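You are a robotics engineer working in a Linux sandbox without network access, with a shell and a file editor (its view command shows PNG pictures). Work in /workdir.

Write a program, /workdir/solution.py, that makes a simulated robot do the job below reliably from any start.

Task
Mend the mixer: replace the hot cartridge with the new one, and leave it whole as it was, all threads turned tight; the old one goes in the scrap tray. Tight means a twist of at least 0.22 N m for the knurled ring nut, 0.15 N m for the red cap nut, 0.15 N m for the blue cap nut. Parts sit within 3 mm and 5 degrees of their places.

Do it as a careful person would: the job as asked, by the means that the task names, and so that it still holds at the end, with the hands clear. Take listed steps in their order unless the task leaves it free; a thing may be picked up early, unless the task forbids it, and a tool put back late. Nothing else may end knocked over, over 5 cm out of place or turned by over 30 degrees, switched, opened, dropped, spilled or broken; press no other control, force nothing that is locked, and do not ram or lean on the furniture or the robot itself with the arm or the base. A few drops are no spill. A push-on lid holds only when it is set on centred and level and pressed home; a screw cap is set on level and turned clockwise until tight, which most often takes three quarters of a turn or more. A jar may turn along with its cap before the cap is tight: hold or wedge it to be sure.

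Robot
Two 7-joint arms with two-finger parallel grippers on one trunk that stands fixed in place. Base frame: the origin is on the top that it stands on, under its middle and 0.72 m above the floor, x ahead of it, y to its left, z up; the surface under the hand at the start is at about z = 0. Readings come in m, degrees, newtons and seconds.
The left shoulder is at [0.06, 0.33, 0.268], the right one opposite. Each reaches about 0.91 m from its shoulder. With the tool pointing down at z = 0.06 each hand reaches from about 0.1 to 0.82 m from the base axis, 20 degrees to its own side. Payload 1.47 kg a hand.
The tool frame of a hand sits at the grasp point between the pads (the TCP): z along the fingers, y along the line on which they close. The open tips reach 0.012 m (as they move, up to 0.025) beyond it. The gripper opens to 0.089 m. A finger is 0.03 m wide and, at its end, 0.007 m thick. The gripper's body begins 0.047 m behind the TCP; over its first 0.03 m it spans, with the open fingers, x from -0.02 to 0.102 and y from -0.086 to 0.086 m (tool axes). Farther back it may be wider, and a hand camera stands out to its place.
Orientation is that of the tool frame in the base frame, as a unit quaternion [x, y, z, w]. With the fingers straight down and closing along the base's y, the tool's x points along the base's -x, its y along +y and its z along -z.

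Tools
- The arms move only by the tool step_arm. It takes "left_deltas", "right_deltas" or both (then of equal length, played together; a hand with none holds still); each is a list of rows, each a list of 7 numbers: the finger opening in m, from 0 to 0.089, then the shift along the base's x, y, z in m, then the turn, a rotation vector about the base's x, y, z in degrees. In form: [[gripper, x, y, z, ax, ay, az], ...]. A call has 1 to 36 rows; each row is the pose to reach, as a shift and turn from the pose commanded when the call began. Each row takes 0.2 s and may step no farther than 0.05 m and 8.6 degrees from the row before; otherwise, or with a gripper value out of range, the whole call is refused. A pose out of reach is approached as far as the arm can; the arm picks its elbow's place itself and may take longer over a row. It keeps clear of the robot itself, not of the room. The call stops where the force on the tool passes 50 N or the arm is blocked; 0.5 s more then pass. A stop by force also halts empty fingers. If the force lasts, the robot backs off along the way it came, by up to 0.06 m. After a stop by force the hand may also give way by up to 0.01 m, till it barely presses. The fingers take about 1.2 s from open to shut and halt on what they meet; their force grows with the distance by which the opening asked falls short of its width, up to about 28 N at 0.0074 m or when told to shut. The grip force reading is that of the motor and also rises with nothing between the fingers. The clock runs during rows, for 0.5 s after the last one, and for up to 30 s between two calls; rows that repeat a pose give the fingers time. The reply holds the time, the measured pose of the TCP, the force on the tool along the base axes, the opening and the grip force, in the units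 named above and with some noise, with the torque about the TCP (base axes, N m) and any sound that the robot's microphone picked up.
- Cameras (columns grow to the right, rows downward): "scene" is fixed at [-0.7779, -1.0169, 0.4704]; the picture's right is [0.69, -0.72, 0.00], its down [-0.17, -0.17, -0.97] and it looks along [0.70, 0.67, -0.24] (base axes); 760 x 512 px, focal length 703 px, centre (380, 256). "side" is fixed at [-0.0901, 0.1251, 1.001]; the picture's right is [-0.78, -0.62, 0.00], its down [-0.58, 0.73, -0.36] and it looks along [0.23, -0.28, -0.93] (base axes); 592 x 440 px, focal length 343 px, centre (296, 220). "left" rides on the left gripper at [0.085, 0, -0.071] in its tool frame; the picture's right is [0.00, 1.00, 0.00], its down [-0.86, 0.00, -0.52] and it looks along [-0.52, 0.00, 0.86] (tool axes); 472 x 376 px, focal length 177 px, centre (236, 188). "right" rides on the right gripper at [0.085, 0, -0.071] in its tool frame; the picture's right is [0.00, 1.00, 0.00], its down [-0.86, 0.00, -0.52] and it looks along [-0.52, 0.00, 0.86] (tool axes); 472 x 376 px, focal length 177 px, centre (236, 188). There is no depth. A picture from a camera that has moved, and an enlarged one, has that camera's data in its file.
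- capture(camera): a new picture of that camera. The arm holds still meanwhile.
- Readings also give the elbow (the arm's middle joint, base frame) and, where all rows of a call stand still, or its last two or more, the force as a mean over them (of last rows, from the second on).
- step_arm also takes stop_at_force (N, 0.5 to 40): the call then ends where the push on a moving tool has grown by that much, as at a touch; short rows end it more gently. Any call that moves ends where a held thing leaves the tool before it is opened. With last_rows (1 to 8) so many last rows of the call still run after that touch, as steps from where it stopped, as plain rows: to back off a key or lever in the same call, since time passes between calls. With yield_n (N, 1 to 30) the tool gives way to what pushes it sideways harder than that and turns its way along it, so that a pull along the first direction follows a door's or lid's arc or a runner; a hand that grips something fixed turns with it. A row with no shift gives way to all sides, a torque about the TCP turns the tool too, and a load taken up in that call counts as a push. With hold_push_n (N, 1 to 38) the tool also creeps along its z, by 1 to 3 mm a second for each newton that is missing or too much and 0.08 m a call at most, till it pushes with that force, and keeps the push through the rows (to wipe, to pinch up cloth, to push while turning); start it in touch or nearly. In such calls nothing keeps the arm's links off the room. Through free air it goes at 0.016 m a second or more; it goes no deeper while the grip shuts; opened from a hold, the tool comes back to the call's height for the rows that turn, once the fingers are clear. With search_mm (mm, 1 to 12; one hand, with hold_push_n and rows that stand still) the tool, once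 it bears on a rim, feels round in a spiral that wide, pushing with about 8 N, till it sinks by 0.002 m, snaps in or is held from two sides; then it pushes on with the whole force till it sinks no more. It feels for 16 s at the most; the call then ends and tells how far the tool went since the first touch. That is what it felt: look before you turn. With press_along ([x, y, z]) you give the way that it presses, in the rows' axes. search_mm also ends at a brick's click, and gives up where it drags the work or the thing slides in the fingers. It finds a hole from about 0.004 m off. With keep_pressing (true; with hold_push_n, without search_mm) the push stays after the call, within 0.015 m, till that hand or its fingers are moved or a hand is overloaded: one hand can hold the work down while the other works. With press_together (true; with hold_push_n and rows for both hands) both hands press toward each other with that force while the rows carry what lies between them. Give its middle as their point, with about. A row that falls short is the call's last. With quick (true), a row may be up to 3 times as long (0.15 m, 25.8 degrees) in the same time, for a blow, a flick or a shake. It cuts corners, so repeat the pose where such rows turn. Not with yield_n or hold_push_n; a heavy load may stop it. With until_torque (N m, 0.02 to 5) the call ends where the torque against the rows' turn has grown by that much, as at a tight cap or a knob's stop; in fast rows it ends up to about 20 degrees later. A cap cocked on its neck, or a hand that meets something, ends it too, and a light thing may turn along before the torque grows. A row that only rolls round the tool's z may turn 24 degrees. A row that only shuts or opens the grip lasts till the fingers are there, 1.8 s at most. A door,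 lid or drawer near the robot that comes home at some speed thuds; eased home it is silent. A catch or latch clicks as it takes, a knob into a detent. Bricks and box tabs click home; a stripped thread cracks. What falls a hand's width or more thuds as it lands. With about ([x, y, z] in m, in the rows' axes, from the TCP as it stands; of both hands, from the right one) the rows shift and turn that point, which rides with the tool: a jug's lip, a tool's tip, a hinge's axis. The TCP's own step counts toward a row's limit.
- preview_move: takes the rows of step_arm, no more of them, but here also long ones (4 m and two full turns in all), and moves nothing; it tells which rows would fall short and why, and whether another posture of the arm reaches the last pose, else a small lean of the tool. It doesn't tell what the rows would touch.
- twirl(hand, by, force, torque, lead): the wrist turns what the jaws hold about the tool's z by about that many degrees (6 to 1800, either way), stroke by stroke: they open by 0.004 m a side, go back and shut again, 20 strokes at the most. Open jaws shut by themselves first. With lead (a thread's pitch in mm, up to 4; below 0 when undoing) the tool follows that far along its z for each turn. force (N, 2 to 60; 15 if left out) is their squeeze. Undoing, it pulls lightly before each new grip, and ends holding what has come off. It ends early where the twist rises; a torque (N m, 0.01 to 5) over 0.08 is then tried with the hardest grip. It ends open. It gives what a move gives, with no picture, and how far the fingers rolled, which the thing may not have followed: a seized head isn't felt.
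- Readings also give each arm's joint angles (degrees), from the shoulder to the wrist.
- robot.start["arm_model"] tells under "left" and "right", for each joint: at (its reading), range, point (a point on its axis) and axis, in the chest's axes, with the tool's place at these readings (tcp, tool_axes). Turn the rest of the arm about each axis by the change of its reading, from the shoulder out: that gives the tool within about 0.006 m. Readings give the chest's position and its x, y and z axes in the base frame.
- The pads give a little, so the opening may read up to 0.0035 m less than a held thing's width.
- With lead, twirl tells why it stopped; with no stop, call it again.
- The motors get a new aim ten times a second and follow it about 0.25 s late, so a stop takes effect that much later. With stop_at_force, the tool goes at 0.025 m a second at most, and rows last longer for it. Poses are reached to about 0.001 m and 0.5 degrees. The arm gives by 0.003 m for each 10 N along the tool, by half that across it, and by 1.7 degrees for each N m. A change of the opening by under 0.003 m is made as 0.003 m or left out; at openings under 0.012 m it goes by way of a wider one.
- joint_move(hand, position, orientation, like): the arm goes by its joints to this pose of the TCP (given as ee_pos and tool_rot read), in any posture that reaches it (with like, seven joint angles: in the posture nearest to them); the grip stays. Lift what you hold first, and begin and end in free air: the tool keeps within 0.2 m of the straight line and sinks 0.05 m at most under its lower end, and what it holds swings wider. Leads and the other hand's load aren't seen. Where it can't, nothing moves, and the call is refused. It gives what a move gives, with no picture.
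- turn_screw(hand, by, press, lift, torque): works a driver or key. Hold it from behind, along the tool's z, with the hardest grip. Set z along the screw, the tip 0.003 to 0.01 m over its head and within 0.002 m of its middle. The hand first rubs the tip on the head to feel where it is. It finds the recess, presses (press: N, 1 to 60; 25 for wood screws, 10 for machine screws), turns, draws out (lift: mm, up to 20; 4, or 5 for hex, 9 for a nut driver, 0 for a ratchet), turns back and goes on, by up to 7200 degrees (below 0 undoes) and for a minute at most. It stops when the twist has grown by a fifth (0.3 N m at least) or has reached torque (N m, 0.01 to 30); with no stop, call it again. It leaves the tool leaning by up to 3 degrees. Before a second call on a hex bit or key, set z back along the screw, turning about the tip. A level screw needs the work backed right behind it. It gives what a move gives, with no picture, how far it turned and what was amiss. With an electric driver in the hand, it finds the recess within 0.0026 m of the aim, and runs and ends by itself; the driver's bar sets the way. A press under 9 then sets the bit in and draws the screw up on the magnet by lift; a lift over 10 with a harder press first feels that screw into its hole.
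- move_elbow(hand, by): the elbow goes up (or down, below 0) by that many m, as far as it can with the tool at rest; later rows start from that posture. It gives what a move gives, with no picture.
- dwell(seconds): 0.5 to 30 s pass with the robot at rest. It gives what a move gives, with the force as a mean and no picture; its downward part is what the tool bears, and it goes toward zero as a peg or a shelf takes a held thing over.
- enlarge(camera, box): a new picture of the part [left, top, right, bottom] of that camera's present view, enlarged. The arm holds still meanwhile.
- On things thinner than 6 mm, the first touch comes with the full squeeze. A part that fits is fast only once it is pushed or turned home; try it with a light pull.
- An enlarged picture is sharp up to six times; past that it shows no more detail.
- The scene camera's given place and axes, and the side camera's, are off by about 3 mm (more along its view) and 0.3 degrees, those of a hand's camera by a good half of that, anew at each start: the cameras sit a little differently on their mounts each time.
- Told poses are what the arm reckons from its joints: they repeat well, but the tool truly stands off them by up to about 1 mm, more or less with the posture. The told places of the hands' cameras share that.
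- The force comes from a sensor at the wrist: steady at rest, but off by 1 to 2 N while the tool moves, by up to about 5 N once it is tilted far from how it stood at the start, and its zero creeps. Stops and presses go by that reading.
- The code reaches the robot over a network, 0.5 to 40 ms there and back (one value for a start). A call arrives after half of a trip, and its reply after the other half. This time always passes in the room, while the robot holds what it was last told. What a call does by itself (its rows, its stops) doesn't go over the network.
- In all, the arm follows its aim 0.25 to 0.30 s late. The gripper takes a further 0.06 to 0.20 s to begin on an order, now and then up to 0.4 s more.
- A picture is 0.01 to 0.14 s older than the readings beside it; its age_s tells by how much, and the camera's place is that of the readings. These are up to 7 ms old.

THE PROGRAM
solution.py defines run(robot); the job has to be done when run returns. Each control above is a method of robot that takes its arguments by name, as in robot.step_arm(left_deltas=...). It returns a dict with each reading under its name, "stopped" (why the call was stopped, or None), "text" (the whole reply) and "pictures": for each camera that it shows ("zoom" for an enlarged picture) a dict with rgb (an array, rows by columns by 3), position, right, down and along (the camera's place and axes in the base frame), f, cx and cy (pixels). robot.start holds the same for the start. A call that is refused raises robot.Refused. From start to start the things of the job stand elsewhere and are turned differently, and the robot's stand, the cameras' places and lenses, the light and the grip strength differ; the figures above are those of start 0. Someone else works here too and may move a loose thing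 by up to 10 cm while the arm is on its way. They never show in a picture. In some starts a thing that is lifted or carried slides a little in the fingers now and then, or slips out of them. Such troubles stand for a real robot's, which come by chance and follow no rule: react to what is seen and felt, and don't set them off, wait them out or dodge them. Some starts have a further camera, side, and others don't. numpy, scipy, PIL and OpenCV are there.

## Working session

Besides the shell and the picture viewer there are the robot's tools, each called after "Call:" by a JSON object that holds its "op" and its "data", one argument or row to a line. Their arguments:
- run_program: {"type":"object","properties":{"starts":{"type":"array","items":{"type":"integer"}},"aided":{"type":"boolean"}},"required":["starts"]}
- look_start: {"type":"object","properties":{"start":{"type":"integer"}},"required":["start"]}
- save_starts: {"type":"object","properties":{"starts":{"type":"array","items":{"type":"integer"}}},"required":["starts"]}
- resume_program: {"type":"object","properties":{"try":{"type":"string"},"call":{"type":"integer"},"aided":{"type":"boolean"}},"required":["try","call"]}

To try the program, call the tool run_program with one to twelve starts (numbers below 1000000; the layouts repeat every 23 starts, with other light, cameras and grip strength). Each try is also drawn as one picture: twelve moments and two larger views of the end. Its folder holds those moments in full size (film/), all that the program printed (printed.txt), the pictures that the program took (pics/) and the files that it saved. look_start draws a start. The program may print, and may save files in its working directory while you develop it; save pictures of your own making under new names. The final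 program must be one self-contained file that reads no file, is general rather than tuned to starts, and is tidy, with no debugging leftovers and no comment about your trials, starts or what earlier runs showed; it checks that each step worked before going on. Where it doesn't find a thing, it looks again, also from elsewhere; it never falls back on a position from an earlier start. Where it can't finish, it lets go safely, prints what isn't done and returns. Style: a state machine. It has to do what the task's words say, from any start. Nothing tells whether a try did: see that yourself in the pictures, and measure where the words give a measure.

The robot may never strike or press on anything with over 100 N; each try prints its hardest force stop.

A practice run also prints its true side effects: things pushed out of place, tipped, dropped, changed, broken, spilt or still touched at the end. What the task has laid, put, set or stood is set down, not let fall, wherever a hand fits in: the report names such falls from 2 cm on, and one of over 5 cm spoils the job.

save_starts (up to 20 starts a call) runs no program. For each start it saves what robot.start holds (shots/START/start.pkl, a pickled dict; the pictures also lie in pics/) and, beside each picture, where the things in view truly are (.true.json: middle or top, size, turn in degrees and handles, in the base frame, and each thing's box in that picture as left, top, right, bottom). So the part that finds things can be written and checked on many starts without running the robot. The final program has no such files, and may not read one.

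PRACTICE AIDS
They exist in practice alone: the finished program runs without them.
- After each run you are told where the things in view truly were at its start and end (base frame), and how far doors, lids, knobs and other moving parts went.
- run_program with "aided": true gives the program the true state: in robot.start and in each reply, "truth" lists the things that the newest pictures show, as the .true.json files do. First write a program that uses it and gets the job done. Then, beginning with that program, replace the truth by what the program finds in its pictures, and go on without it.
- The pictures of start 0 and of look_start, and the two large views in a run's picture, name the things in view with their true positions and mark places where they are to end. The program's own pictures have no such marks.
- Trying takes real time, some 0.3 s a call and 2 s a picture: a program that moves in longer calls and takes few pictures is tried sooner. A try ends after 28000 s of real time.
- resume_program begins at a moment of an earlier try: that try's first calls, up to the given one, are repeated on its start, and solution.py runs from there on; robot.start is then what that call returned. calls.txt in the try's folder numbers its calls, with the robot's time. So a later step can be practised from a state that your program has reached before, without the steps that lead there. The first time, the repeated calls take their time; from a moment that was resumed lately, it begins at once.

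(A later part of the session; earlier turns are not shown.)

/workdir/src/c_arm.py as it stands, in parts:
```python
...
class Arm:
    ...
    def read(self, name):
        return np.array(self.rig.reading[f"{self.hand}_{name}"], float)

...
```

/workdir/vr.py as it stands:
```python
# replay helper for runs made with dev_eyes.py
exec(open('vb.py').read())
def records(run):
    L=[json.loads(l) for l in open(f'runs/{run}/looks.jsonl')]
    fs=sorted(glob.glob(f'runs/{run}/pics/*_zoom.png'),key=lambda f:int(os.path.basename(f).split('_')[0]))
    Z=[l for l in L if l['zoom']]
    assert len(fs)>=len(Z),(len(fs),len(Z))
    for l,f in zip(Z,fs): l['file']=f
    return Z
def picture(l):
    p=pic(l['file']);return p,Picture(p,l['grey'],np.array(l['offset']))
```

Call:
{"op": "run_program", "data": {
  "starts": [70,73,74,75,76,78,83,84,85,87,88,92],
  "aided": false
}}

```text
start 70: the program ran to its end; ended at 838 s after 381 calls; force stops 0; side effects: none; picture: runs/031_start70/film.png
truly, at the start (base frame, m): new cartridge middle [0.082, -0.02, 0.047], turned 99.0 degrees; chrome shroud middle [0.065, -0.075, 0.062], turned -90.0 degrees; tap lever middle [0.043, -0.075, 0.089], turned -90.0 degrees; chrome shroud middle [0.065, -0.225, 0.062], turned -90.0 degrees; tap lever middle [0.043, -0.225, 0.089], turned -90.0 degrees; red cap nut middle [0.065, -0.075, 0.106], turned -90.0 degrees; blue cap nut middle [0.065, -0.225, 0.106], turned -90.0 degrees; scrap top [0.235, -0.45, 0.004], turned -90.0 degrees; leaflet middle [0.414, -0.081, 0.133], turned -73.0 degrees; scrap tray middle [0.235, -0.45, 0.015], turned -90.0 degrees
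truly, at the end (base frame, m): new cartridge middle [0.065, -0.075, 0.069], turned 112.0 degrees; chrome shroud middle [0.066, -0.075, 0.062], turned 14.0 degrees; tap lever middle [0.043, -0.076, 0.089], turned -87.0 degrees; chrome shroud middle [0.065, -0.225, 0.062], turned -90.0 degrees; tap lever middle [0.043, -0.225, 0.089], turned -90.0 degrees; red cap nut middle [0.065, -0.075, 0.106], turned 157.0 degrees; blue cap nut middle [0.065, -0.225, 0.106], turned -90.0 degrees; hot cartridge middle [0.242, -0.457, 0.014], turned -164.0 degrees; scrap top [0.235, -0.45, 0.004], turned -90.0 degrees
The mixer is mended.

start 73: the program ran to its end; ended at 783 s after 380 calls; force stops 0; side effects: none; picture: runs/031_start73/film.png
truly, at the start (base frame, m): new cartridge middle [0.382, 0.403, 0.039], turned -113.0 degrees; chrome shroud middle [0.065, 0.225, 0.062], turned -90.0 degrees; tap lever middle [0.043, 0.225, 0.089], turned -90.0 degrees; chrome shroud middle [0.065, 0.075, 0.062], turned -90.0 degrees; tap lever middle [0.043, 0.075, 0.089], turned -90.0 degrees; red cap nut middle [0.065, 0.225, 0.106], turned -90.0 degrees; blue cap nut middle [0.065, 0.075, 0.106], turned -90.0 degrees; scrap top [0.235, -0.15, 0.004], turned -90.0 degrees; leaflet middle [0.424, 0.103, 0.133], turned -91.0 degrees; scrap tray middle [0.235, -0.15, 0.015], turned -90.0 degrees
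truly, at the end (base frame, m): new cartridge middle [0.065, 0.225, 0.069], turned -143.0 degrees; chrome shroud middle [0.331, 0.489, 0.018], turned -118.0 degrees; tap lever middle [0.24, 0.189, 0.009], turned -116.0 degrees; chrome shroud middle [0.065, 0.075, 0.062], turned -90.0 degrees; tap lever middle [0.043, 0.075, 0.089], turned -90.0 degrees; knurled ring nut middle [0.065, 0.225, 0.058], turned 1.0 degrees; red cap nut middle [0.2, 0.219, 0.008], turned 64.0 degrees; blue cap nut middle [0.065, 0.075, 0.106], turned -90.0 degrees; hot cartridge middle [0.239, -0.154, 0.014], turned -136.0 degrees; scrap top [0.235, -0.15, 0.004], turned -90.0 degrees; scrap tray middle [0.235, -0.15, 0.015], turned -90.0 degrees
PICK_UP: the fingers did not close on the shroud
PICK_UP: the shroud is not to be seen
PICK_UP: the camera does not get there
PICK_UP: the camera does not get there
PICK_UP: the camera does not get there
PICK_UP: the camera does not get there
PICK_UP: the camera does not get there
PICK_UP: the camera does not get there
PICK_UP: the camera does not get there
Not done: fit the shroud, which is on the bench.
Not done: fit the lever, which is on the bench.
Not done: straighten the lever, which is on the bench.
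Not done: fit the red cap nut, which is on the bench.
Not done: straighten the lever, which is on the bench.

start 74: the program ran to its end; ended at 716 s after 349 calls; force stops 0; side effects: none; picture: runs/031_start74/film.png
truly, at the start (base frame, m): new cartridge middle [0.127, 0.038, 0.039], turned -157.0 degrees; chrome shroud middle [0.065, -0.075, 0.062], turned -90.0 degrees; tap lever middle [0.043, -0.075, 0.089], turned -90.0 degrees; chrome shroud middle [0.065, -0.225, 0.062], turned -90.0 degrees; tap lever middle [0.043, -0.225, 0.089], turned -90.0 degrees; red cap nut middle [0.065, -0.075, 0.106], turned -90.0 degrees; blue cap nut middle [0.065, -0.225, 0.106], turned -90.0 degrees; scrap top [0.235, -0.45, 0.004], turned -90.0 degrees; leaflet middle [0.372, -0.143, 0.133], turned -88.0 degrees; scrap tray middle [0.235, -0.45, 0.015], turned -90.0 degrees
truly, at the end (base frame, m): new cartridge middle [0.065, -0.075, 0.069], turned 99.0 degrees; chrome shroud middle [0.426, 0.074, 0.02], turned 63.0 degrees; tap lever middle [0.177, -0.003, 0.009], turned -85.0 degrees; chrome shroud middle [0.065, -0.225, 0.062], turned -90.0 degrees; tap lever middle [0.043, -0.225, 0.089], turned -90.0 degrees; knurled ring nut middle [0.065, -0.075, 0.058], turned -12.0 degrees; red cap nut middle [0.2, -0.08, 0.008], turned -60.0 degrees; blue cap nut middle [0.065, -0.225, 0.106], turned -90.0 degrees; hot cartridge middle [0.239, -0.461, 0.014], turned -164.0 degrees; scrap top [0.235, -0.45, 0.004], turned -90.0 degrees
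LIFT_OFF: the lever slipped from the fingers
FIT: the shroud slipped from the fingers
PICK_UP: the fingers did not close on the shroud
PICK_UP: the shroud has moved
PICK_UP: the shroud has moved
PICK_UP: the shroud has moved
PICK_UP: the shroud has moved
PICK_UP: the fingers did not close on the shroud
PICK_UP: the shroud has moved
PICK_UP: the shroud has moved
Not done: fit the shroud, which is on the bench.
Not done: fit the lever, which is on the bench.
Not done: straighten the lever, which is on the bench.
Not done: fit the red cap nut, which is on the bench.
Not done: straighten the lever, which is on the bench.

start 75: the program ran to its end; ended at 964 s after 456 calls; force stops 0; side effects: none; picture: runs/031_start75/film.png
truly, at the start (base frame, m): new cartridge middle [0.119, 0.111, 0.047], turned 164.0 degrees; chrome shroud middle [0.065, 0.225, 0.062], turned -90.0 degrees; tap lever middle [0.043, 0.225, 0.089], turned -90.0 degrees; chrome shroud middle [0.065, 0.075, 0.062], turned -90.0 degrees; tap lever middle [0.043, 0.075, 0.089], turned -90.0 degrees; red cap nut middle [0.065, 0.225, 0.106], turned -90.0 degrees; blue cap nut middle [0.065, 0.075, 0.106], turned -90.0 degrees; scrap top [0.235, -0.15, 0.004], turned -90.0 degrees; leaflet middle [0.386, 0.257, 0.133], turned -103.0 degrees; scrap tray middle [0.235, -0.15, 0.015], turned -90.0 degrees
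truly, at the end (base frame, m): new cartridge middle [0.066, 0.225, 0.069], turned 51.0 degrees; chrome shroud middle [0.066, 0.226, 0.062], turned -164.0 degrees; tap lever middle [0.043, 0.225, 0.089], turned -91.0 degrees; chrome shroud middle [0.065, 0.075, 0.062], turned -90.0 degrees; tap lever middle [0.043, 0.075, 0.089], turned -90.0 degrees; red cap nut middle [0.065, 0.225, 0.106], turned 73.0 degrees; blue cap nut middle [0.065, 0.075, 0.106], turned -90.0 degrees; hot cartridge middle [0.243, -0.152, 0.014], turned -136.0 degrees; scrap top [0.235, -0.15, 0.004], turned -90.0 degrees; scrap tray middle [0.235, -0.15, 0.015], turned -90.0 degrees
The mixer is mended.

start 76: the program ran to its end; ended at 961 s after 455 calls; force stops 0; side effects: none; picture: runs/031_start76/film.png
truly, at the start (base frame, m): new cartridge middle [0.315, 0.448, 0.039], turned -102.0 degrees; chrome shroud middle [0.065, 0.225, 0.062], turned -90.0 degrees; tap lever middle [0.043, 0.225, 0.089], turned -90.0 degrees; chrome shroud middle [0.065, 0.075, 0.062], turned -90.0 degrees; tap lever middle [0.043, 0.075, 0.089], turned -90.0 degrees; red cap nut middle [0.065, 0.225, 0.106], turned -90.0 degrees; blue cap nut middle [0.065, 0.075, 0.106], turned -90.0 degrees; scrap top [0.235, -0.15, 0.004], turned -90.0 degrees; leaflet middle [0.409, 0.19, 0.133], turned -94.0 degrees; scrap tray middle [0.235, -0.15, 0.015], turned -90.0 degrees
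truly, at the end (base frame, m): new cartridge middle [0.065, 0.225, 0.069], turned -72.0 degrees; chrome shroud middle [0.065, 0.226, 0.062], turned -71.0 degrees; tap lever middle [0.044, 0.226, 0.089], turned -91.0 degrees; chrome shroud middle [0.065, 0.075, 0.062], turned -90.0 degrees; tap lever middle [0.043, 0.075, 0.089], turned -90.0 degrees; red cap nut middle [0.065, 0.225, 0.106], turned 66.0 degrees; blue cap nut middle [0.065, 0.075, 0.106], turned -90.0 degrees; hot cartridge middle [0.241, -0.148, 0.014], turned -135.0 degrees; scrap top [0.235, -0.15, 0.004], turned -90.0 degrees; scrap tray middle [0.235, -0.15, 0.015], turned -90.0 degrees
The mixer is mended.

start 78: the program ran to its end; ended at 1137 s after 573 calls; force stops 0; side effects: none; picture: runs/031_start78/film.png
truly, at the start (base frame, m): new cartridge middle [0.178, 0.217, 0.01], turned -10.0 degrees; chrome shroud middle [0.065, 0.225, 0.062], turned -90.0 degrees; tap lever middle [0.043, 0.225, 0.089], turned -90.0 degrees; chrome shroud middle [0.065, 0.075, 0.062], turned -90.0 degrees; tap lever middle [0.043, 0.075, 0.089], turned -90.0 degrees; red cap nut middle [0.065, 0.225, 0.106], turned -90.0 degrees; blue cap nut middle [0.065, 0.075, 0.106], turned -90.0 degrees; scrap top [0.235, -0.15, 0.004], turned -90.0 degrees; leaflet middle [0.411, 0.045, 0.133], turned -90.0 degrees; scrap tray middle [0.235, -0.15, 0.015], turned -90.0 degrees
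truly, at the end (base frame, m): new cartridge middle [0.065, 0.225, 0.069], turned 108.0 degrees; chrome shroud middle [0.065, 0.225, 0.062], turned -90.0 degrees; tap lever middle [0.044, 0.224, 0.089], turned -89.0 degrees; chrome shroud middle [0.065, 0.075, 0.062], turned -90.0 degrees; tap lever middle [0.043, 0.075, 0.089], turned -90.0 degrees; red cap nut middle [0.065, 0.225, 0.106], turned 85.0 degrees; blue cap nut middle [0.065, 0.075, 0.106], turned -90.0 degrees; hot cartridge middle [0.245, -0.163, 0.014], turned -136.0 degrees; scrap top [0.235, -0.15, 0.004], turned -90.0 degrees; scrap tray middle [0.235, -0.15, 0.015], turned -90.0 degrees
PICK_UP: the fingers met something on their way to the new cartridge
PICK_UP: the fingers did not close on the new cartridge
PICK_UP: the new cartridge slipped from the fingers
PICK_UP: the fingers did not close on the new cartridge
PICK_UP: the fingers did not close on the new cartridge
The mixer is mended.

start 83: the program ran to its end; ended at 1081 s after 516 calls; force stops 0; side effects: none; picture: runs/031_start83/film.png
truly, at the start (base frame, m): new cartridge middle [0.113, 0.124, 0.047], turned 97.0 degrees; chrome shroud middle [0.065, 0.225, 0.062], turned -90.0 degrees; tap lever middle [0.043, 0.225, 0.089], turned -90.0 degrees; chrome shroud middle [0.065, 0.075, 0.062], turned -90.0 degrees; tap lever middle [0.043, 0.075, 0.089], turned -90.0 degrees; red cap nut middle [0.065, 0.225, 0.106], turned -90.0 degrees; blue cap nut middle [0.065, 0.075, 0.106], turned -90.0 degrees; scrap top [0.235, -0.15, 0.004], turned -90.0 degrees; leaflet middle [0.412, 0.115, 0.133], turned -88.0 degrees; scrap tray middle [0.235, -0.15, 0.015], turned -90.0 degrees
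truly, at the end (base frame, m): new cartridge middle [0.065, 0.225, 0.069], turned 22.0 degrees; chrome shroud middle [0.065, 0.224, 0.062], turned 135.0 degrees; tap lever middle [0.043, 0.225, 0.089], turned -91.0 degrees; chrome shroud middle [0.065, 0.075, 0.062], turned -90.0 degrees; tap lever middle [0.043, 0.075, 0.089], turned -90.0 degrees; red cap nut middle [0.065, 0.225, 0.106], turned 26.0 degrees; blue cap nut middle [0.065, 0.075, 0.106], turned -90.0 degrees; hot cartridge middle [0.242, -0.16, 0.014], turned -136.0 degrees; scrap top [0.235, -0.15, 0.004], turned -90.0 degrees; scrap tray middle [0.235, -0.15, 0.015], turned -90.0 degrees
FIT: the right hand did not get where it was sent
The mixer is mended.

start 84: the program ran to its end; ended at 796 s after 493 calls; force stops 0; side effects: none; picture: runs/031_start84/film.png
truly, at the start (base frame, m): new cartridge middle [0.168, 0.09, 0.039], turned 26.0 degrees; chrome shroud middle [0.065, -0.075, 0.062], turned -90.0 degrees; tap lever middle [0.043, -0.075, 0.089], turned -90.0 degrees; chrome shroud middle [0.065, -0.225, 0.062], turned -90.0 degrees; tap lever middle [0.043, -0.225, 0.089], turned -90.0 degrees; red cap nut middle [0.065, -0.075, 0.106], turned -90.0 degrees; blue cap nut middle [0.065, -0.225, 0.106], turned -90.0 degrees; scrap top [0.235, -0.45, 0.004], turned -90.0 degrees; leaflet middle [0.422, -0.043, 0.133], turned -73.0 degrees; scrap tray middle [0.235, -0.45, 0.015], turned -90.0 degrees
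truly, at the end (base frame, m): new cartridge middle [0.065, -0.075, 0.069], turned -114.0 degrees; chrome shroud middle [0.065, -0.075, 0.062], turned -89.0 degrees; tap lever middle [0.043, -0.075, 0.089], turned -88.0 degrees; chrome shroud middle [0.065, -0.225, 0.062], turned -90.0 degrees; tap lever middle [0.043, -0.225, 0.089], turned -90.0 degrees; red cap nut middle [0.167, -0.147, 0.008], turned -64.0 degrees; blue cap nut middle [0.065, -0.225, 0.106], turned -90.0 degrees; hot cartridge middle [0.242, -0.465, 0.014], turned -165.0 degrees; scrap top [0.235, -0.45, 0.004], turned -90.0 degrees
SET_DOWN: the lever slipped from the fingers
PICK_UP: the new cartridge slipped from the fingers
PICK_UP: the new cartridge slipped from the fingers
MAKE_ROOM: neither hand gets at the lever
PICK_UP: the lever has moved
PICK_UP: the lever is not to be seen
PICK_UP: the lever is not to be seen
MAKE_ROOM: neither hand gets at the red cap nut
MAKE_ROOM: neither hand gets at the red cap nut
MAKE_ROOM: neither hand gets at the red cap nut
MAKE_ROOM: neither hand gets at the red cap nut
MAKE_ROOM: neither hand gets at the red cap nut
MAKE_ROOM: neither hand gets at the red cap nut
MAKE_ROOM: neither hand gets at the red cap nut
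MAKE_ROOM: neither hand gets at the red cap nut
MAKE_ROOM: neither hand gets at the red cap nut
Not done: fit the red cap nut, which is lost from sight.
Not done: straighten the lever, which is on the valve.

start 85: the program ran to its end; ended at 948 s after 452 calls; force stops 0; side effects: none; picture: runs/031_start85/film.png
truly, at the start (base frame, m): new cartridge middle [0.256, 0.426, 0.045], turned -5.0 degrees; chrome shroud middle [0.065, 0.225, 0.062], turned -90.0 degrees; tap lever middle [0.043, 0.225, 0.089], turned -90.0 degrees; chrome shroud middle [0.065, 0.075, 0.062], turned -90.0 degrees; tap lever middle [0.043, 0.075, 0.089], turned -90.0 degrees; red cap nut middle [0.065, 0.225, 0.106], turned -90.0 degrees; blue cap nut middle [0.065, 0.075, 0.106], turned -90.0 degrees; scrap top [0.235, -0.15, 0.004], turned -90.0 degrees; leaflet middle [0.433, 0.159, 0.133], turned -77.0 degrees; scrap tray middle [0.235, -0.15, 0.015], turned -90.0 degrees
truly, at the end (base frame, m): new cartridge middle [0.065, 0.225, 0.069], turned 2.0 degrees; chrome shroud middle [0.065, 0.226, 0.062], turned -61.0 degrees; tap lever middle [0.044, 0.225, 0.089], turned -90.0 degrees; chrome shroud middle [0.065, 0.075, 0.062], turned -90.0 degrees; tap lever middle [0.043, 0.075, 0.089], turned -90.0 degrees; red cap nut middle [0.065, 0.225, 0.106], turned 51.0 degrees; blue cap nut middle [0.065, 0.075, 0.106], turned -90.0 degrees; hot cartridge middle [0.241, -0.158, 0.014], turned -135.0 degrees; scrap top [0.235, -0.15, 0.004], turned -90.0 degrees; scrap tray middle [0.235, -0.15, 0.015], turned -90.0 degrees
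PICK_UP: the ring nut has moved
PICK_UP: the ring nut is not to be seen
The mixer is mended.

start 87: the program ran to its end; ended at 1051 s after 522 calls; force stops 0; side effects: none; picture: runs/031_start87/film.png
truly, at the start (base frame, m): new cartridge middle [0.172, 0.378, 0.01], turned -88.0 degrees; chrome shroud middle [0.065, 0.225, 0.062], turned -90.0 degrees; tap lever middle [0.043, 0.225, 0.089], turned -90.0 degrees; chrome shroud middle [0.065, 0.075, 0.062], turned -90.0 degrees; tap lever middle [0.043, 0.075, 0.089], turned -90.0 degrees; red cap nut middle [0.065, 0.225, 0.106], turned -90.0 degrees; blue cap nut middle [0.065, 0.075, 0.106], turned -90.0 degrees; scrap top [0.235, -0.15, 0.004], turned -90.0 degrees; leaflet middle [0.389, 0.266, 0.133], turned -103.0 degrees; scrap tray middle [0.235, -0.15, 0.015], turned -90.0 degrees
truly, at the end (base frame, m): new cartridge middle [0.065, 0.225, 0.069], turned 139.0 degrees; chrome shroud middle [0.066, 0.225, 0.062], turned -115.0 degrees; tap lever middle [0.043, 0.226, 0.089], turned -92.0 degrees; chrome shroud middle [0.065, 0.075, 0.062], turned -90.0 degrees; tap lever middle [0.043, 0.075, 0.089], turned -90.0 degrees; red cap nut middle [0.065, 0.225, 0.106], turned 45.0 degrees; blue cap nut middle [0.065, 0.075, 0.106], turned -90.0 degrees; hot cartridge middle [0.239, -0.154, 0.014], turned -135.0 degrees; scrap top [0.235, -0.15, 0.004], turned -90.0 degrees; scrap tray middle [0.235, -0.15, 0.015], turned -90.0 degrees
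PICK_UP: the fingers met something on their way to the new cartridge
PICK_UP: the fingers met something on their way to the new cartridge
The mixer is mended.

start 88: the program ran to its end; ended at 984 s after 468 calls; force stops 0; side effects: none; picture: runs/031_start88/film.png
truly, at the start (base frame, m): new cartridge middle [0.174, 0.416, 0.01], turned 90.0 degrees; chrome shroud middle [0.065, 0.225, 0.062], turned -90.0 degrees; tap lever middle [0.043, 0.225, 0.089], turned -90.0 degrees; chrome shroud middle [0.065, 0.075, 0.062], turned -90.0 degrees; tap lever middle [0.043, 0.075, 0.089], turned -90.0 degrees; red cap nut middle [0.065, 0.225, 0.106], turned -90.0 degrees; blue cap nut middle [0.065, 0.075, 0.106], turned -90.0 degrees; scrap top [0.235, -0.15, 0.004], turned -90.0 degrees; leaflet middle [0.418, 0.263, 0.133], turned -105.0 degrees; scrap tray middle [0.235, -0.15, 0.015], turned -90.0 degrees
truly, at the end (base frame, m): new cartridge middle [0.065, 0.225, 0.069], turned -22.0 degrees; chrome shroud middle [0.065, 0.225, 0.062], turned -145.0 degrees; tap lever middle [0.043, 0.226, 0.089], turned -91.0 degrees; chrome shroud middle [0.065, 0.075, 0.062], turned -90.0 degrees; tap lever middle [0.043, 0.075, 0.089], turned -90.0 degrees; red cap nut middle [0.065, 0.225, 0.106], turned 32.0 degrees; blue cap nut middle [0.065, 0.075, 0.106], turned -90.0 degrees; hot cartridge middle [0.247, -0.154, 0.014], turned -135.0 degrees; scrap top [0.235, -0.15, 0.004], turned -90.0 degrees; scrap tray middle [0.235, -0.15, 0.015], turned -90.0 degrees
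The mixer is mended.

start 92: the program ran to its end; ended at 799 s after 357 calls; force stops 0; side effects: none; picture: runs/031_start92/film.png
truly, at the start (base frame, m): new cartridge middle [0.063, 0.123, 0.039], turned 151.0 degrees; chrome shroud middle [0.065, -0.075, 0.062], turned -90.0 degrees; tap lever middle [0.043, -0.075, 0.089], turned -90.0 degrees; chrome shroud middle [0.065, -0.225, 0.062], turned -90.0 degrees; tap lever middle [0.043, -0.225, 0.089], turned -90.0 degrees; red cap nut middle [0.065, -0.075, 0.106], turned -90.0 degrees; blue cap nut middle [0.065, -0.225, 0.106], turned -90.0 degrees; scrap top [0.235, -0.45, 0.004], turned -90.0 degrees; leaflet middle [0.388, -0.09, 0.133], turned -96.0 degrees; scrap tray middle [0.235, -0.45, 0.015], turned -90.0 degrees
truly, at the end (base frame, m): new cartridge middle [0.065, -0.075, 0.069], turned -82.0 degrees; chrome shroud middle [0.065, -0.076, 0.062], turned 103.0 degrees; tap lever middle [0.043, -0.076, 0.089], turned -90.0 degrees; chrome shroud middle [0.065, -0.225, 0.062], turned -90.0 degrees; tap lever middle [0.043, -0.225, 0.089], turned -90.0 degrees; red cap nut middle [0.065, -0.075, 0.106], turned -180.0 degrees; blue cap nut middle [0.065, -0.225, 0.106], turned -90.0 degrees; hot cartridge middle [0.245, -0.479, 0.014], turned -165.0 degrees; scrap top [0.236, -0.457, 0.004], turned -90.0 degrees
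The mixer is mended.
```

```bash
cd /workdir; cat pr.sh; grep -n -E '^@|^!!|   E ' runs/031_start73/log.txt | grep -v -E 'unscrew|tighten' | cut -c1-170 | sed -n '1,200p' | awk 'NR>8' | grep -n -i -E 'shroud|!!' | head -50
```

```text
#!/bin/bash
# pr.sh dir from to [width]: compact log between two call numbers
awk -v a=$2 -v b=$3 '/^  #/{n=substr($1,2)+0} n>=a&&n<=b' runs/$1/log.txt | sed -E "s/stopped in row/SR/; s/the commanded pose[^\[]*//; s/\((right|left) hand\): the force on the tool changed by as much as was asked;/F/; s/\['stops so far[^]]*\]//; s/ q=\[[^]]*\]//; s/ +/ /g" | cut -c1-${4:-200}
13:143:@ lift_off shroud call 136 t=279.1 cpu=17
14:151:@ set_down shroud call 143 t=294.0 cpu=17
15:161:   E locate shroud [0.3402 0.3995 0.    ] x0.0 z[0. 0. 1.] score 0.84 
33:376:@ pick_up shroud call 346 t=738.8 cpu=26
34:379:   E locate shroud [0.3397 0.4    0.    ] x0.0 z[0. 0. 1.] score 0.81 
35:383:   E still_there shroud True score 0.81 
36:386:!! PICK_UP: the fingers did not close on the shroud
37:387:@ recover shroud call 355 t=754.5 cpu=27
38:393:@ pick_up shroud call 360 t=759.8 cpu=27
39:395:   E locate shroud [0.3435 0.3903 0.    ] x0.0 z[0. 0. 1.] score 0.07 
40:396:!! PICK_UP: the shroud is not to be seen
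41:397:@ recover shroud call 362 t=763.2 cpu=27
42:399:@ search shroud call 363 t=764.1 cpu=27
43:402:   E locate shroud [0.3307 0.4898 0.    ] x0.0 z[0. 0. 1.] score 0.45 
44:403:   E locate shroud [0.2332 0.3878 0.029 ] x-29.5 z[-1.    0.01  0.  ] score 0.30 
45:404:   E locate shroud [0.3345 0.5282 0.023 ] x129.2 z[ 0.93 -0.37  0.  ] score 0.31 
46:405:   E locate shroud [0.3237 0.2605 0.036 ] x0.0 z[ 0. -0. -1.] score 0.36 
47:406:   E locate shroud [0.2188 0.4592 0.029 ] x61.7 z[ 0.01 -1.    0.  ] score 0.31 
48:407:   E spot shroud [0.3307 0.4898 0.    ] x0.0 z[0. 0. 1.] score 0.45 
49:408:@ pick_up shroud call 371 t=769.0 cpu=29
50:409:!! PICK_UP: the camera does not get there
51:410:@ recover shroud call 371 t=769.0 cpu=30
52:412:@ pick_up shroud call 372 t=772.0 cpu=30
53:413:!! PICK_UP: the camera does not get there
54:414:@ recover shroud call 372 t=772.0 cpu=30
55:416:@ pick_up shroud call 373 t=773.1 cpu=30
56:417:!! PICK_UP: the camera does not get there
57:418:@ recover shroud call 373 t=773.1 cpu=30
58:420:@ pick_up shroud call 374 t=774.2 cpu=31
59:421:!! PICK_UP: the camera does not get there
60:422:@ recover shroud call 374 t=774.2 cpu=31
61:424:@ pick_up shroud call 375 t=775.4 cpu=31
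62:425:!! PICK_UP: the camera does not get there
63:426:@ recover shroud call 375 t=775.4 cpu=31
64:428:@ pick_up shroud call 376 t=776.5 cpu=31
65:429:!! PICK_UP: the camera does not get there
66:430:@ recover shroud call 376 t=776.5 cpu=32
67:432:@ pick_up shroud call 377 t=777.6 cpu=32
68:433:!! PICK_UP: the camera does not get there
69:434:@ recover shroud call 377 t=777.6 cpu=32
70:436:@ withdraw shroud call 378 t=778.7 cpu=32
71:439:!! Not done: fit the shroud, which is on the bench.
72:440:!! Not done: fit the lever, which is on the bench.
73:441:!! Not done: straighten the lever, which is on the bench.
74:442:!! Not done: fit the red cap nut, which is on the bench.
75:443:!! Not done: straighten the lever, which is on the bench.
```

View /workdir/runs/031_start73/film.png

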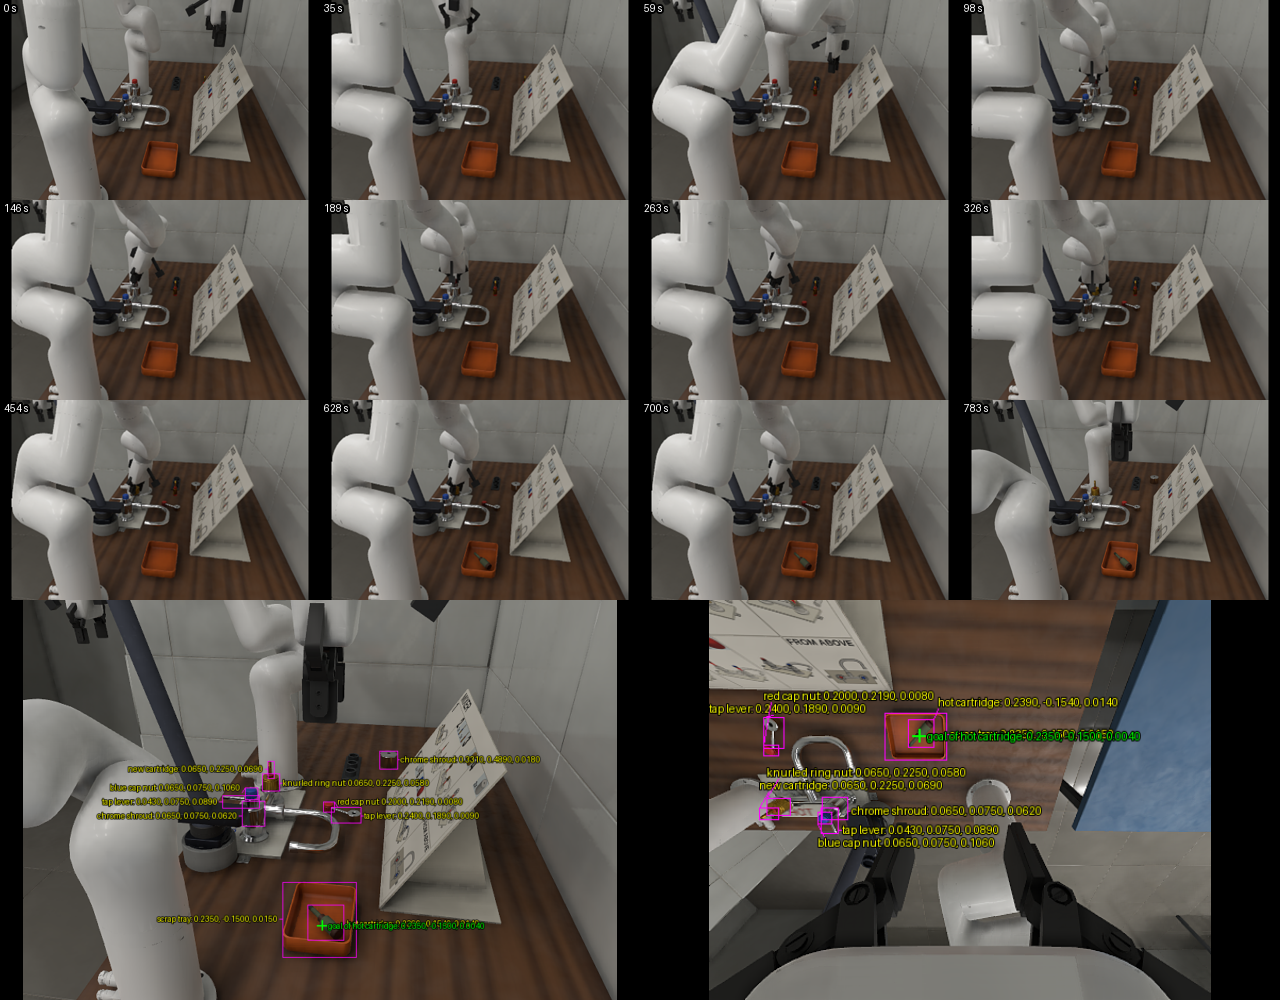

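```bash
cd /workdir && grep -E '^@|^!!|   E ' runs/031_start74/log.txt | cut -c1-130 | sed -n '/fit shroud/,$p' | grep -v '^@ recover' | head -70; echo; grep -E '^@|^!!|   E ' runs/031_start74/log.txt | cut -c1-130 | sed -n '/lift_off lever/,/lift_off shroud/p'
```

```text
@ fit shroud call 277 t=617.8 cpu=25
!! FIT: the shroud slipped from the fingers
@ search shroud call 279 t=621.4 cpu=26
   E locate shroud [0.2237 0.1869 0.029 ] x150.5 z[ 1.   -0.01  0.  ] score 0.57 
   E locate shroud [0.2585 0.1387 0.029 ] x-28.9 z[-1.  0.  0.] score 0.56 
   E locate shroud [0.0896 0.0148 0.023 ] x48.7 z[-0.22 -0.98  0.  ] score 0.37 
   E locate shroud None score 0.00 
   E locate shroud [0.2257 0.1367 0.029 ] x151.1 z[ 1. -0.  0.] score 0.54 
   E spot shroud [0.2237 0.1869 0.029 ] x150.5 z[ 1.   -0.01  0.  ] score 0.57 
@ pick_up shroud call 286 t=623.7 cpu=28
   E locate shroud [0.2201 0.1839 0.029 ] x156.1 z[1.   0.09 0.  ] score 0.51 
   E still_there shroud True score 0.51 
!! PICK_UP: the fingers did not close on the shroud
@ pick_up shroud call 297 t=638.2 cpu=28
   E locate shroud [0.2198 0.1853 0.029 ] x154.9 z[1.   0.07 0.  ] score 0.50 
   E still_there shroud False score 0.50 
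!! PICK_UP: the shroud has moved
@ pick_up shroud call 305 t=648.1 cpu=29
   E locate shroud [0.22  0.185 0.029] x154.3 z[1.   0.06 0.  ] score 0.51 
   E still_there shroud False score 0.51 
!! PICK_UP: the shroud has moved
@ pick_up shroud call 311 t=657.2 cpu=30
   E locate shroud [0.2187 0.1957 0.029 ] x151.1 z[1. 0. 0.] score 0.47 
   E still_there shroud False score 0.47 
!! PICK_UP: the shroud has moved
@ pick_up shroud call 317 t=666.6 cpu=31
   E locate shroud [0.2191 0.1874 0.029 ] x155.5 z[1.   0.08 0.  ] score 0.52 
   E still_there shroud False score 0.52 
!! PICK_UP: the shroud has moved
@ pick_up shroud call 323 t=673.8 cpu=32
   E locate shroud [0.2202 0.1962 0.029 ] x151.1 z[1. 0. 0.] score 0.47 
   E still_there shroud True score 0.47 
!! PICK_UP: the fingers did not close on the shroud
@ pick_up shroud call 336 t=695.2 cpu=34
   E locate shroud [0.252  0.1902 0.029 ] x-25.1 z[-1.   -0.07  0.  ] score 0.51 
   E still_there shroud False score 0.51 
!! PICK_UP: the shroud has moved
@ pick_up shroud call 342 t=703.5 cpu=36
   E locate shroud [0.2512 0.1862 0.029 ] x-25.1 z[-1.   -0.07  0.  ] score 0.51 
   E still_there shroud False score 0.51 
!! PICK_UP: the shroud has moved
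@ withdraw shroud call 348 t=714.0 cpu=38
!! Not done: fit the shroud, which is on the bench.
!! Not done: fit the lever, which is on the bench.
!! Not done: straighten the lever, which is on the bench.
!! Not done: fit the red cap nut, which is on the bench.
!! Not done: straighten the lever, which is on the bench.

@ lift_off lever call 78 t=183.5 cpu=15
!! LIFT_OFF: the lever slipped from the fingers
@ recover lever call 85 t=195.8 cpu=16
@ lift_off lever call 86 t=197.4 cpu=16
@ set_down lever call 93 t=207.7 cpu=16
   E locate lever [ 0.1995 -0.0017  0.    ] x-175.8 z[0. 0. 1.] score 0.81 
@ lift_off shroud call 102 t=217.9 cpu=16
```

View /workdir/runs/031_start74/film.png

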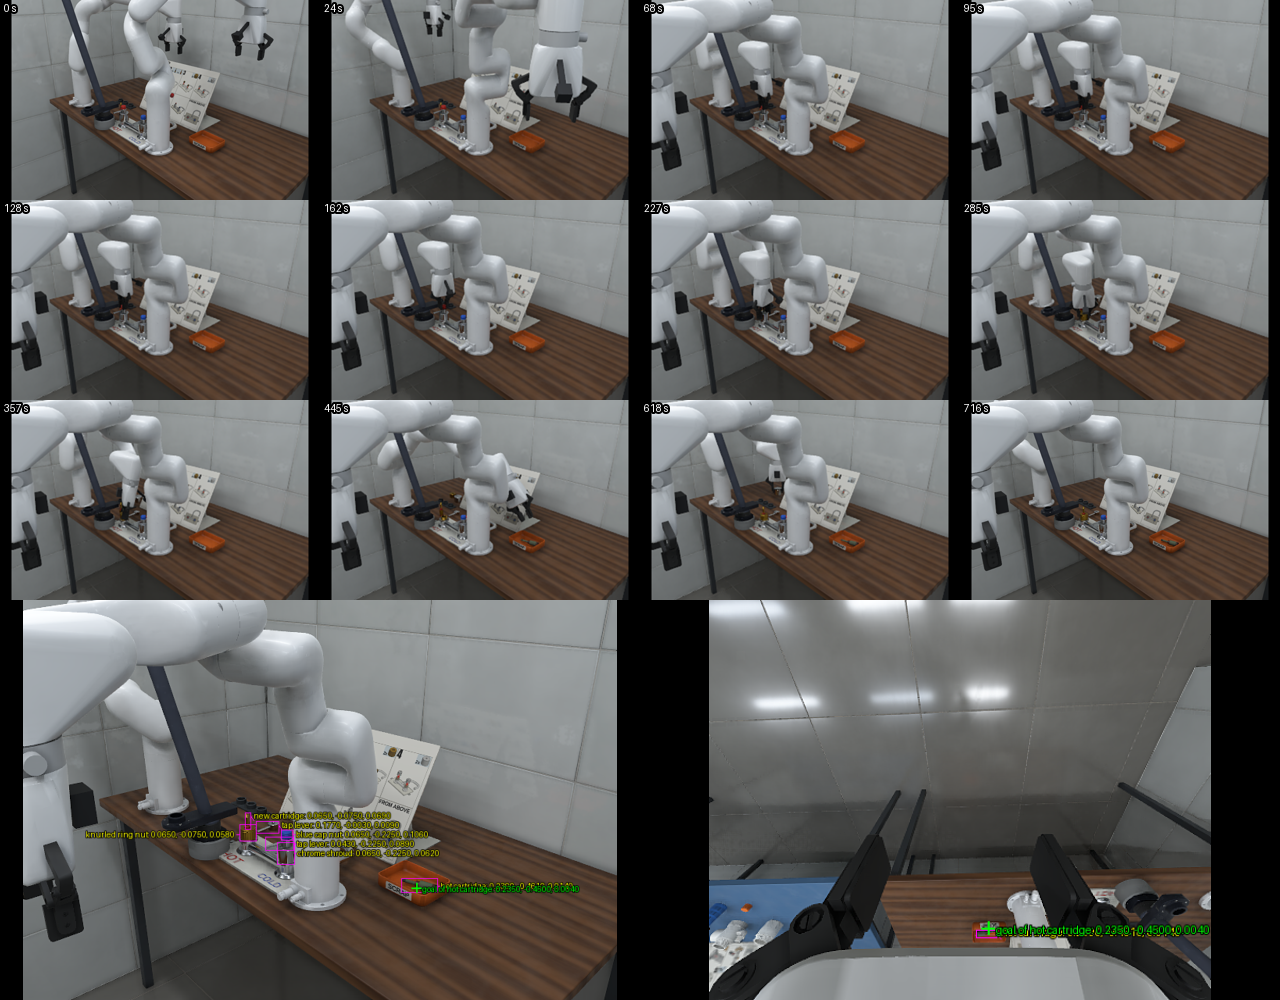

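```bash
cd /workdir && cat mont.py; python - <<'E'
exec(open('vr.py').read())
Z=records('031_start74')
sel=[l for l in Z if l['n']>=279][:8]
ims=[cv2.resize(cv2.imread(l['file']),(354,282)) for l in sel]
for im,l in zip(ims,sel): cv2.putText(im,f"{l['n']} {l['tag']}",(5,20),0,.5,(0,255,255),1)
cv2.imwrite('/tmp/a.png',np.vstack([np.hstack(ims[:4]),np.hstack(ims[4:8])]))
E
grep -E '^@|^!!|   E ' runs/031_start84/log.txt | cut -c1-120 | sed -n '/lift_off lever/,$p' | grep -v -E '^@ (recover|unscrew|tighten)' | grep -v -E 'locate.*score 0\.[0-3]' | head -110
```

```text
import sys,numpy as np
from PIL import Image,ImageDraw
def montage(items,out,cols,w,h):
    rows=(len(items)+cols-1)//cols
    M=Image.new('RGB',(cols*w,rows*h))
    for k,(im,l) in enumerate(items):
        if isinstance(im,str): im=Image.open(im).convert('RGB')
        elif isinstance(im,np.ndarray): im=Image.fromarray(im)
        s=min(w/im.width,h/im.height)
        im=im.resize((int(im.width*s),int(im.height*s)),Image.LANCZOS)
        ImageDraw.Draw(im).text((3,3),str(l),fill=(255,255,0))
        M.paste(im,((k%cols)*w,(k//cols)*h))
    M.save(out)
if __name__=='__main__':
    out,cols,w,h=sys.argv[1],int(sys.argv[2]),int(sys.argv[3]),int(sys.argv[4])
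    montage([(f,f[-28:]) for f in sys.argv[5:]],out,cols,w,h)
@ lift_off lever call 77 t=183.3 cpu=14
@ set_down lever call 84 t=195.8 cpu=14
!! SET_DOWN: the lever slipped from the fingers
@ search lever call 86 t=199.0 cpu=14
   E locate lever [ 0.2287 -0.1706  0.    ] x166.0 z[0. 0. 1.] score 0.43 
   E locate lever [ 0.0825 -0.2081  0.008 ] x-94.0 z[0. 0. 1.] score 0.42 
   E spot lever [ 0.2287 -0.1706  0.    ] x166.0 z[0. 0. 1.] score 0.43 
   E locate red cap nut [ 0.1692 -0.13    0.012 ] x59.9 z[-0.02 -1.    0.  ] score 0.45 
   E spot red cap nut [ 0.1692 -0.13    0.012 ] x59.9 z[-0.02 -1.    0.  ] score 0.45 
@ lift_off shroud call 96 t=200.2 cpu=18
@ set_down shroud call 103 t=218.9 cpu=18
   E locate shroud [ 0.1997 -0.0602  0.    ] x0.0 z[0. 0. 1.] score 0.84 
@ lift_off ring nut call 137 t=323.9 cpu=18
@ lift_off ring nut call 144 t=344.9 cpu=18
@ set_down ring nut call 149 t=354.5 cpu=18
   E locate ring nut [ 0.28  -0.301  0.   ] x0.0 z[0. 0. 1.] score 0.73 
@ lift_off old cartridge call 157 t=364.3 cpu=19
@ scrap old cartridge call 168 t=380.5 cpu=19
   E tray  [ 0.2374 -0.4486  0.    ] x0.4 z[0. 0. 1.] score 0.66 
   E in_tray old cartridge True score 0.66 
@ pick_up new cartridge call 180 t=399.1 cpu=20
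   E locate new cartridge [0.1682 0.0902 0.    ] x0.0 z[0. 0. 1.] score 0.80 
   E still_there new cartridge True score 0.80 
!! PICK_UP: the new cartridge slipped from the fingers
@ search new cartridge call 189 t=412.0 cpu=20
   E locate new cartridge [0.1676 0.0907 0.    ] x0.0 z[0. 0. 1.] score 0.82 
   E spot new cartridge [0.1676 0.0907 0.    ] x0.0 z[0. 0. 1.] score 0.82 
@ pick_up new cartridge call 192 t=413.3 cpu=22
   E locate new cartridge [0.1676 0.0907 0.    ] x0.0 z[0. 0. 1.] score 0.80 
   E still_there new cartridge True score 0.80 
!! PICK_UP: the new cartridge slipped from the fingers
@ search new cartridge call 201 t=426.2 cpu=23
   E locate new cartridge [0.168  0.0911 0.    ] x0.0 z[0. 0. 1.] score 0.81 
   E spot new cartridge [0.168  0.0911 0.    ] x0.0 z[0. 0. 1.] score 0.81 
@ pick_up new cartridge call 204 t=427.6 cpu=24
   E locate new cartridge [0.168  0.0909 0.    ] x0.0 z[0. 0. 1.] score 0.81 
   E still_there new cartridge True score 0.81 
@ fit new cartridge call 212 t=439.0 cpu=25
@ pick_up ring nut call 228 t=459.7 cpu=25
   E locate ring nut [ 0.28   -0.3007  0.    ] x0.0 z[0. 0. 1.] score 0.72 
   E still_there ring nut True score 0.72 
@ fit ring nut call 236 t=471.3 cpu=26
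@ pick_up shroud call 270 t=582.4 cpu=26
   E locate shroud [ 0.1997 -0.0605  0.    ] x0.0 z[0. 0. 1.] score 0.81 
   E still_there shroud True score 0.81 
@ fit shroud call 278 t=593.4 cpu=27
@ pick_up lever call 286 t=606.4 cpu=27
@ make_room lever call 286 t=606.4 cpu=29
!! MAKE_ROOM: neither hand gets at the lever
@ search lever call 287 t=611.3 cpu=31
   E locate lever [ 0.301  -0.0159  0.    ] x17.5 z[0. 0. 1.] score 0.52 
   E locate lever [ 0.0702 -0.0186  0.008 ] x-0.5 z[0. 0. 1.] score 0.42 
   E spot lever [ 0.301  -0.0159  0.    ] x17.5 z[0. 0. 1.] score 0.52 
@ pick_up lever call 294 t=613.2 cpu=34
   E locate lever [ 0.302  -0.0191  0.    ] x-10.7 z[0. 0. 1.] score 0.49 
   E still_there lever False score 0.49 
!! PICK_UP: the lever has moved
@ pick_up lever call 300 t=624.0 cpu=35
   E locate lever [ 0.3015 -0.0204  0.    ] x-5.9 z[0. 0. 1.] score 0.42 
!! PICK_UP: the lever is not to be seen
@ search lever call 309 t=638.3 cpu=35
   E locate lever [ 0.14   -0.0075  0.    ] x-89.8 z[0. 0. 1.] score 0.43 
   E spot lever [ 0.14   -0.0075  0.    ] x-89.8 z[0. 0. 1.] score 0.43 
   E spot red cap nut None score 0.39 
@ pick_up lever call 320 t=639.5 cpu=39
!! PICK_UP: the lever is not to be seen
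@ search lever call 328 t=659.1 cpu=40
   E spot lever None score 0.39 
   E locate lever [0.2393 0.0997 0.006 ] x68.5 z[0. 0. 1.] score 0.40 
   E locate lever [ 0.3015 -0.0208  0.    ] x-8.8 z[0. 0. 1.] score 0.44 
   E locate lever [0.2385 0.1    0.006 ] x69.0 z[0. 0. 1.] score 0.44 
   E spot lever [ 0.3015 -0.0208  0.    ] x-8.8 z[0. 0. 1.] score 0.44 
@ pick_up lever call 342 t=666.4 cpu=45
   E locate lever [ 0.302 -0.019  0.   ] x-9.0 z[0. 0. 1.] score 0.47 
   E still_there lever True score 0.47 
@ set_down lever call 350 t=681.5 cpu=46
   E locate lever [ 0.235 -0.038  0.   ] x-9.0 z[0. 0. 1.] score 0.70 
@ pick_up lever call 358 t=691.3 cpu=46
   E locate lever [ 0.2355 -0.0382  0.    ] x-9.3 z[0. 0. 1.] score 0.71 
   E still_there lever True score 0.71 
@ fit lever call 366 t=701.8 cpu=46
@ align lever call 374 t=716.3 cpu=47
   E rod_yaw lever 177.4928994227003 score 0.65 
   E rod_yaw lever -178.7289556958592 score 0.66 
@ pick_up red cap nut call 385 t=731.1 cpu=47
@ make_room red cap nut call 385 t=731.1 cpu=47
!! MAKE_ROOM: neither hand gets at the red cap nut
@ search red cap nut call 386 t=732.5 cpu=47
   E spot red cap nut None score 0.31 
   E spot red cap nut None score 0.24 
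   E locate red cap nut [ 0.1679 -0.1403  0.    ] x0.0 z[0. 0. 1.] score 0.47 
   E locate red cap nut [ 0.1679 -0.1403  0.    ] x0.0 z[0. 0. 1.] score 0.44 
   E spot red cap nut [ 0.1679 -0.1403  0.    ] x0.0 z[0. 0. 1.] score 0.47 
@ pick_up red cap nut call 403 t=739.7 cpu=50
@ make_room red cap nut call 403 t=739.7 cpu=52
!! MAKE_ROOM: neither hand gets at the red cap nut
@ search red cap nut call 404 t=743.4 cpu=52
   E locate red cap nut [ 0.1672 -0.1437  0.012 ] x-120.1 z[0.02 1.   0.  ] score 0.46 
   E spot red cap nut [ 0.1672 -0.1437  0.012 ] x-120.1 z[0.02 1.   0.  ] score 0.46 
@ pick_up red cap nut call 411 t=745.5 cpu=53
@ make_room red cap nut call 411 t=745.5 cpu=54
!! MAKE_ROOM: neither hand gets at the red cap nut
@ search red cap nut call 412 t=748.3 cpu=54
   E locate red cap nut [ 0.1659 -0.1432  0.012 ] x-119.6 z[0.01 1.   0.  ] score 0.44 
   E locate red cap nut [ 0.1653 -0.1288  0.012 ] x60.4 z[-0.01 -1.    0.  ] score 0.46 
   E locate red cap nut [ 0.1721 -0.1435  0.012 ] x-123.7 z[0.08 1.   0.  ] score 0.40 
   E spot red cap nut [ 0.1653 -0.1288  0.012 ] x60.4 z[-0.01 -1.    0.  ] score 0.46 
@ pick_up red cap nut call 419 t=749.3 cpu=55
@ make_room red cap nut call 419 t=749.3 cpu=56
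!! MAKE_ROOM: neither hand gets at the red cap nut
```

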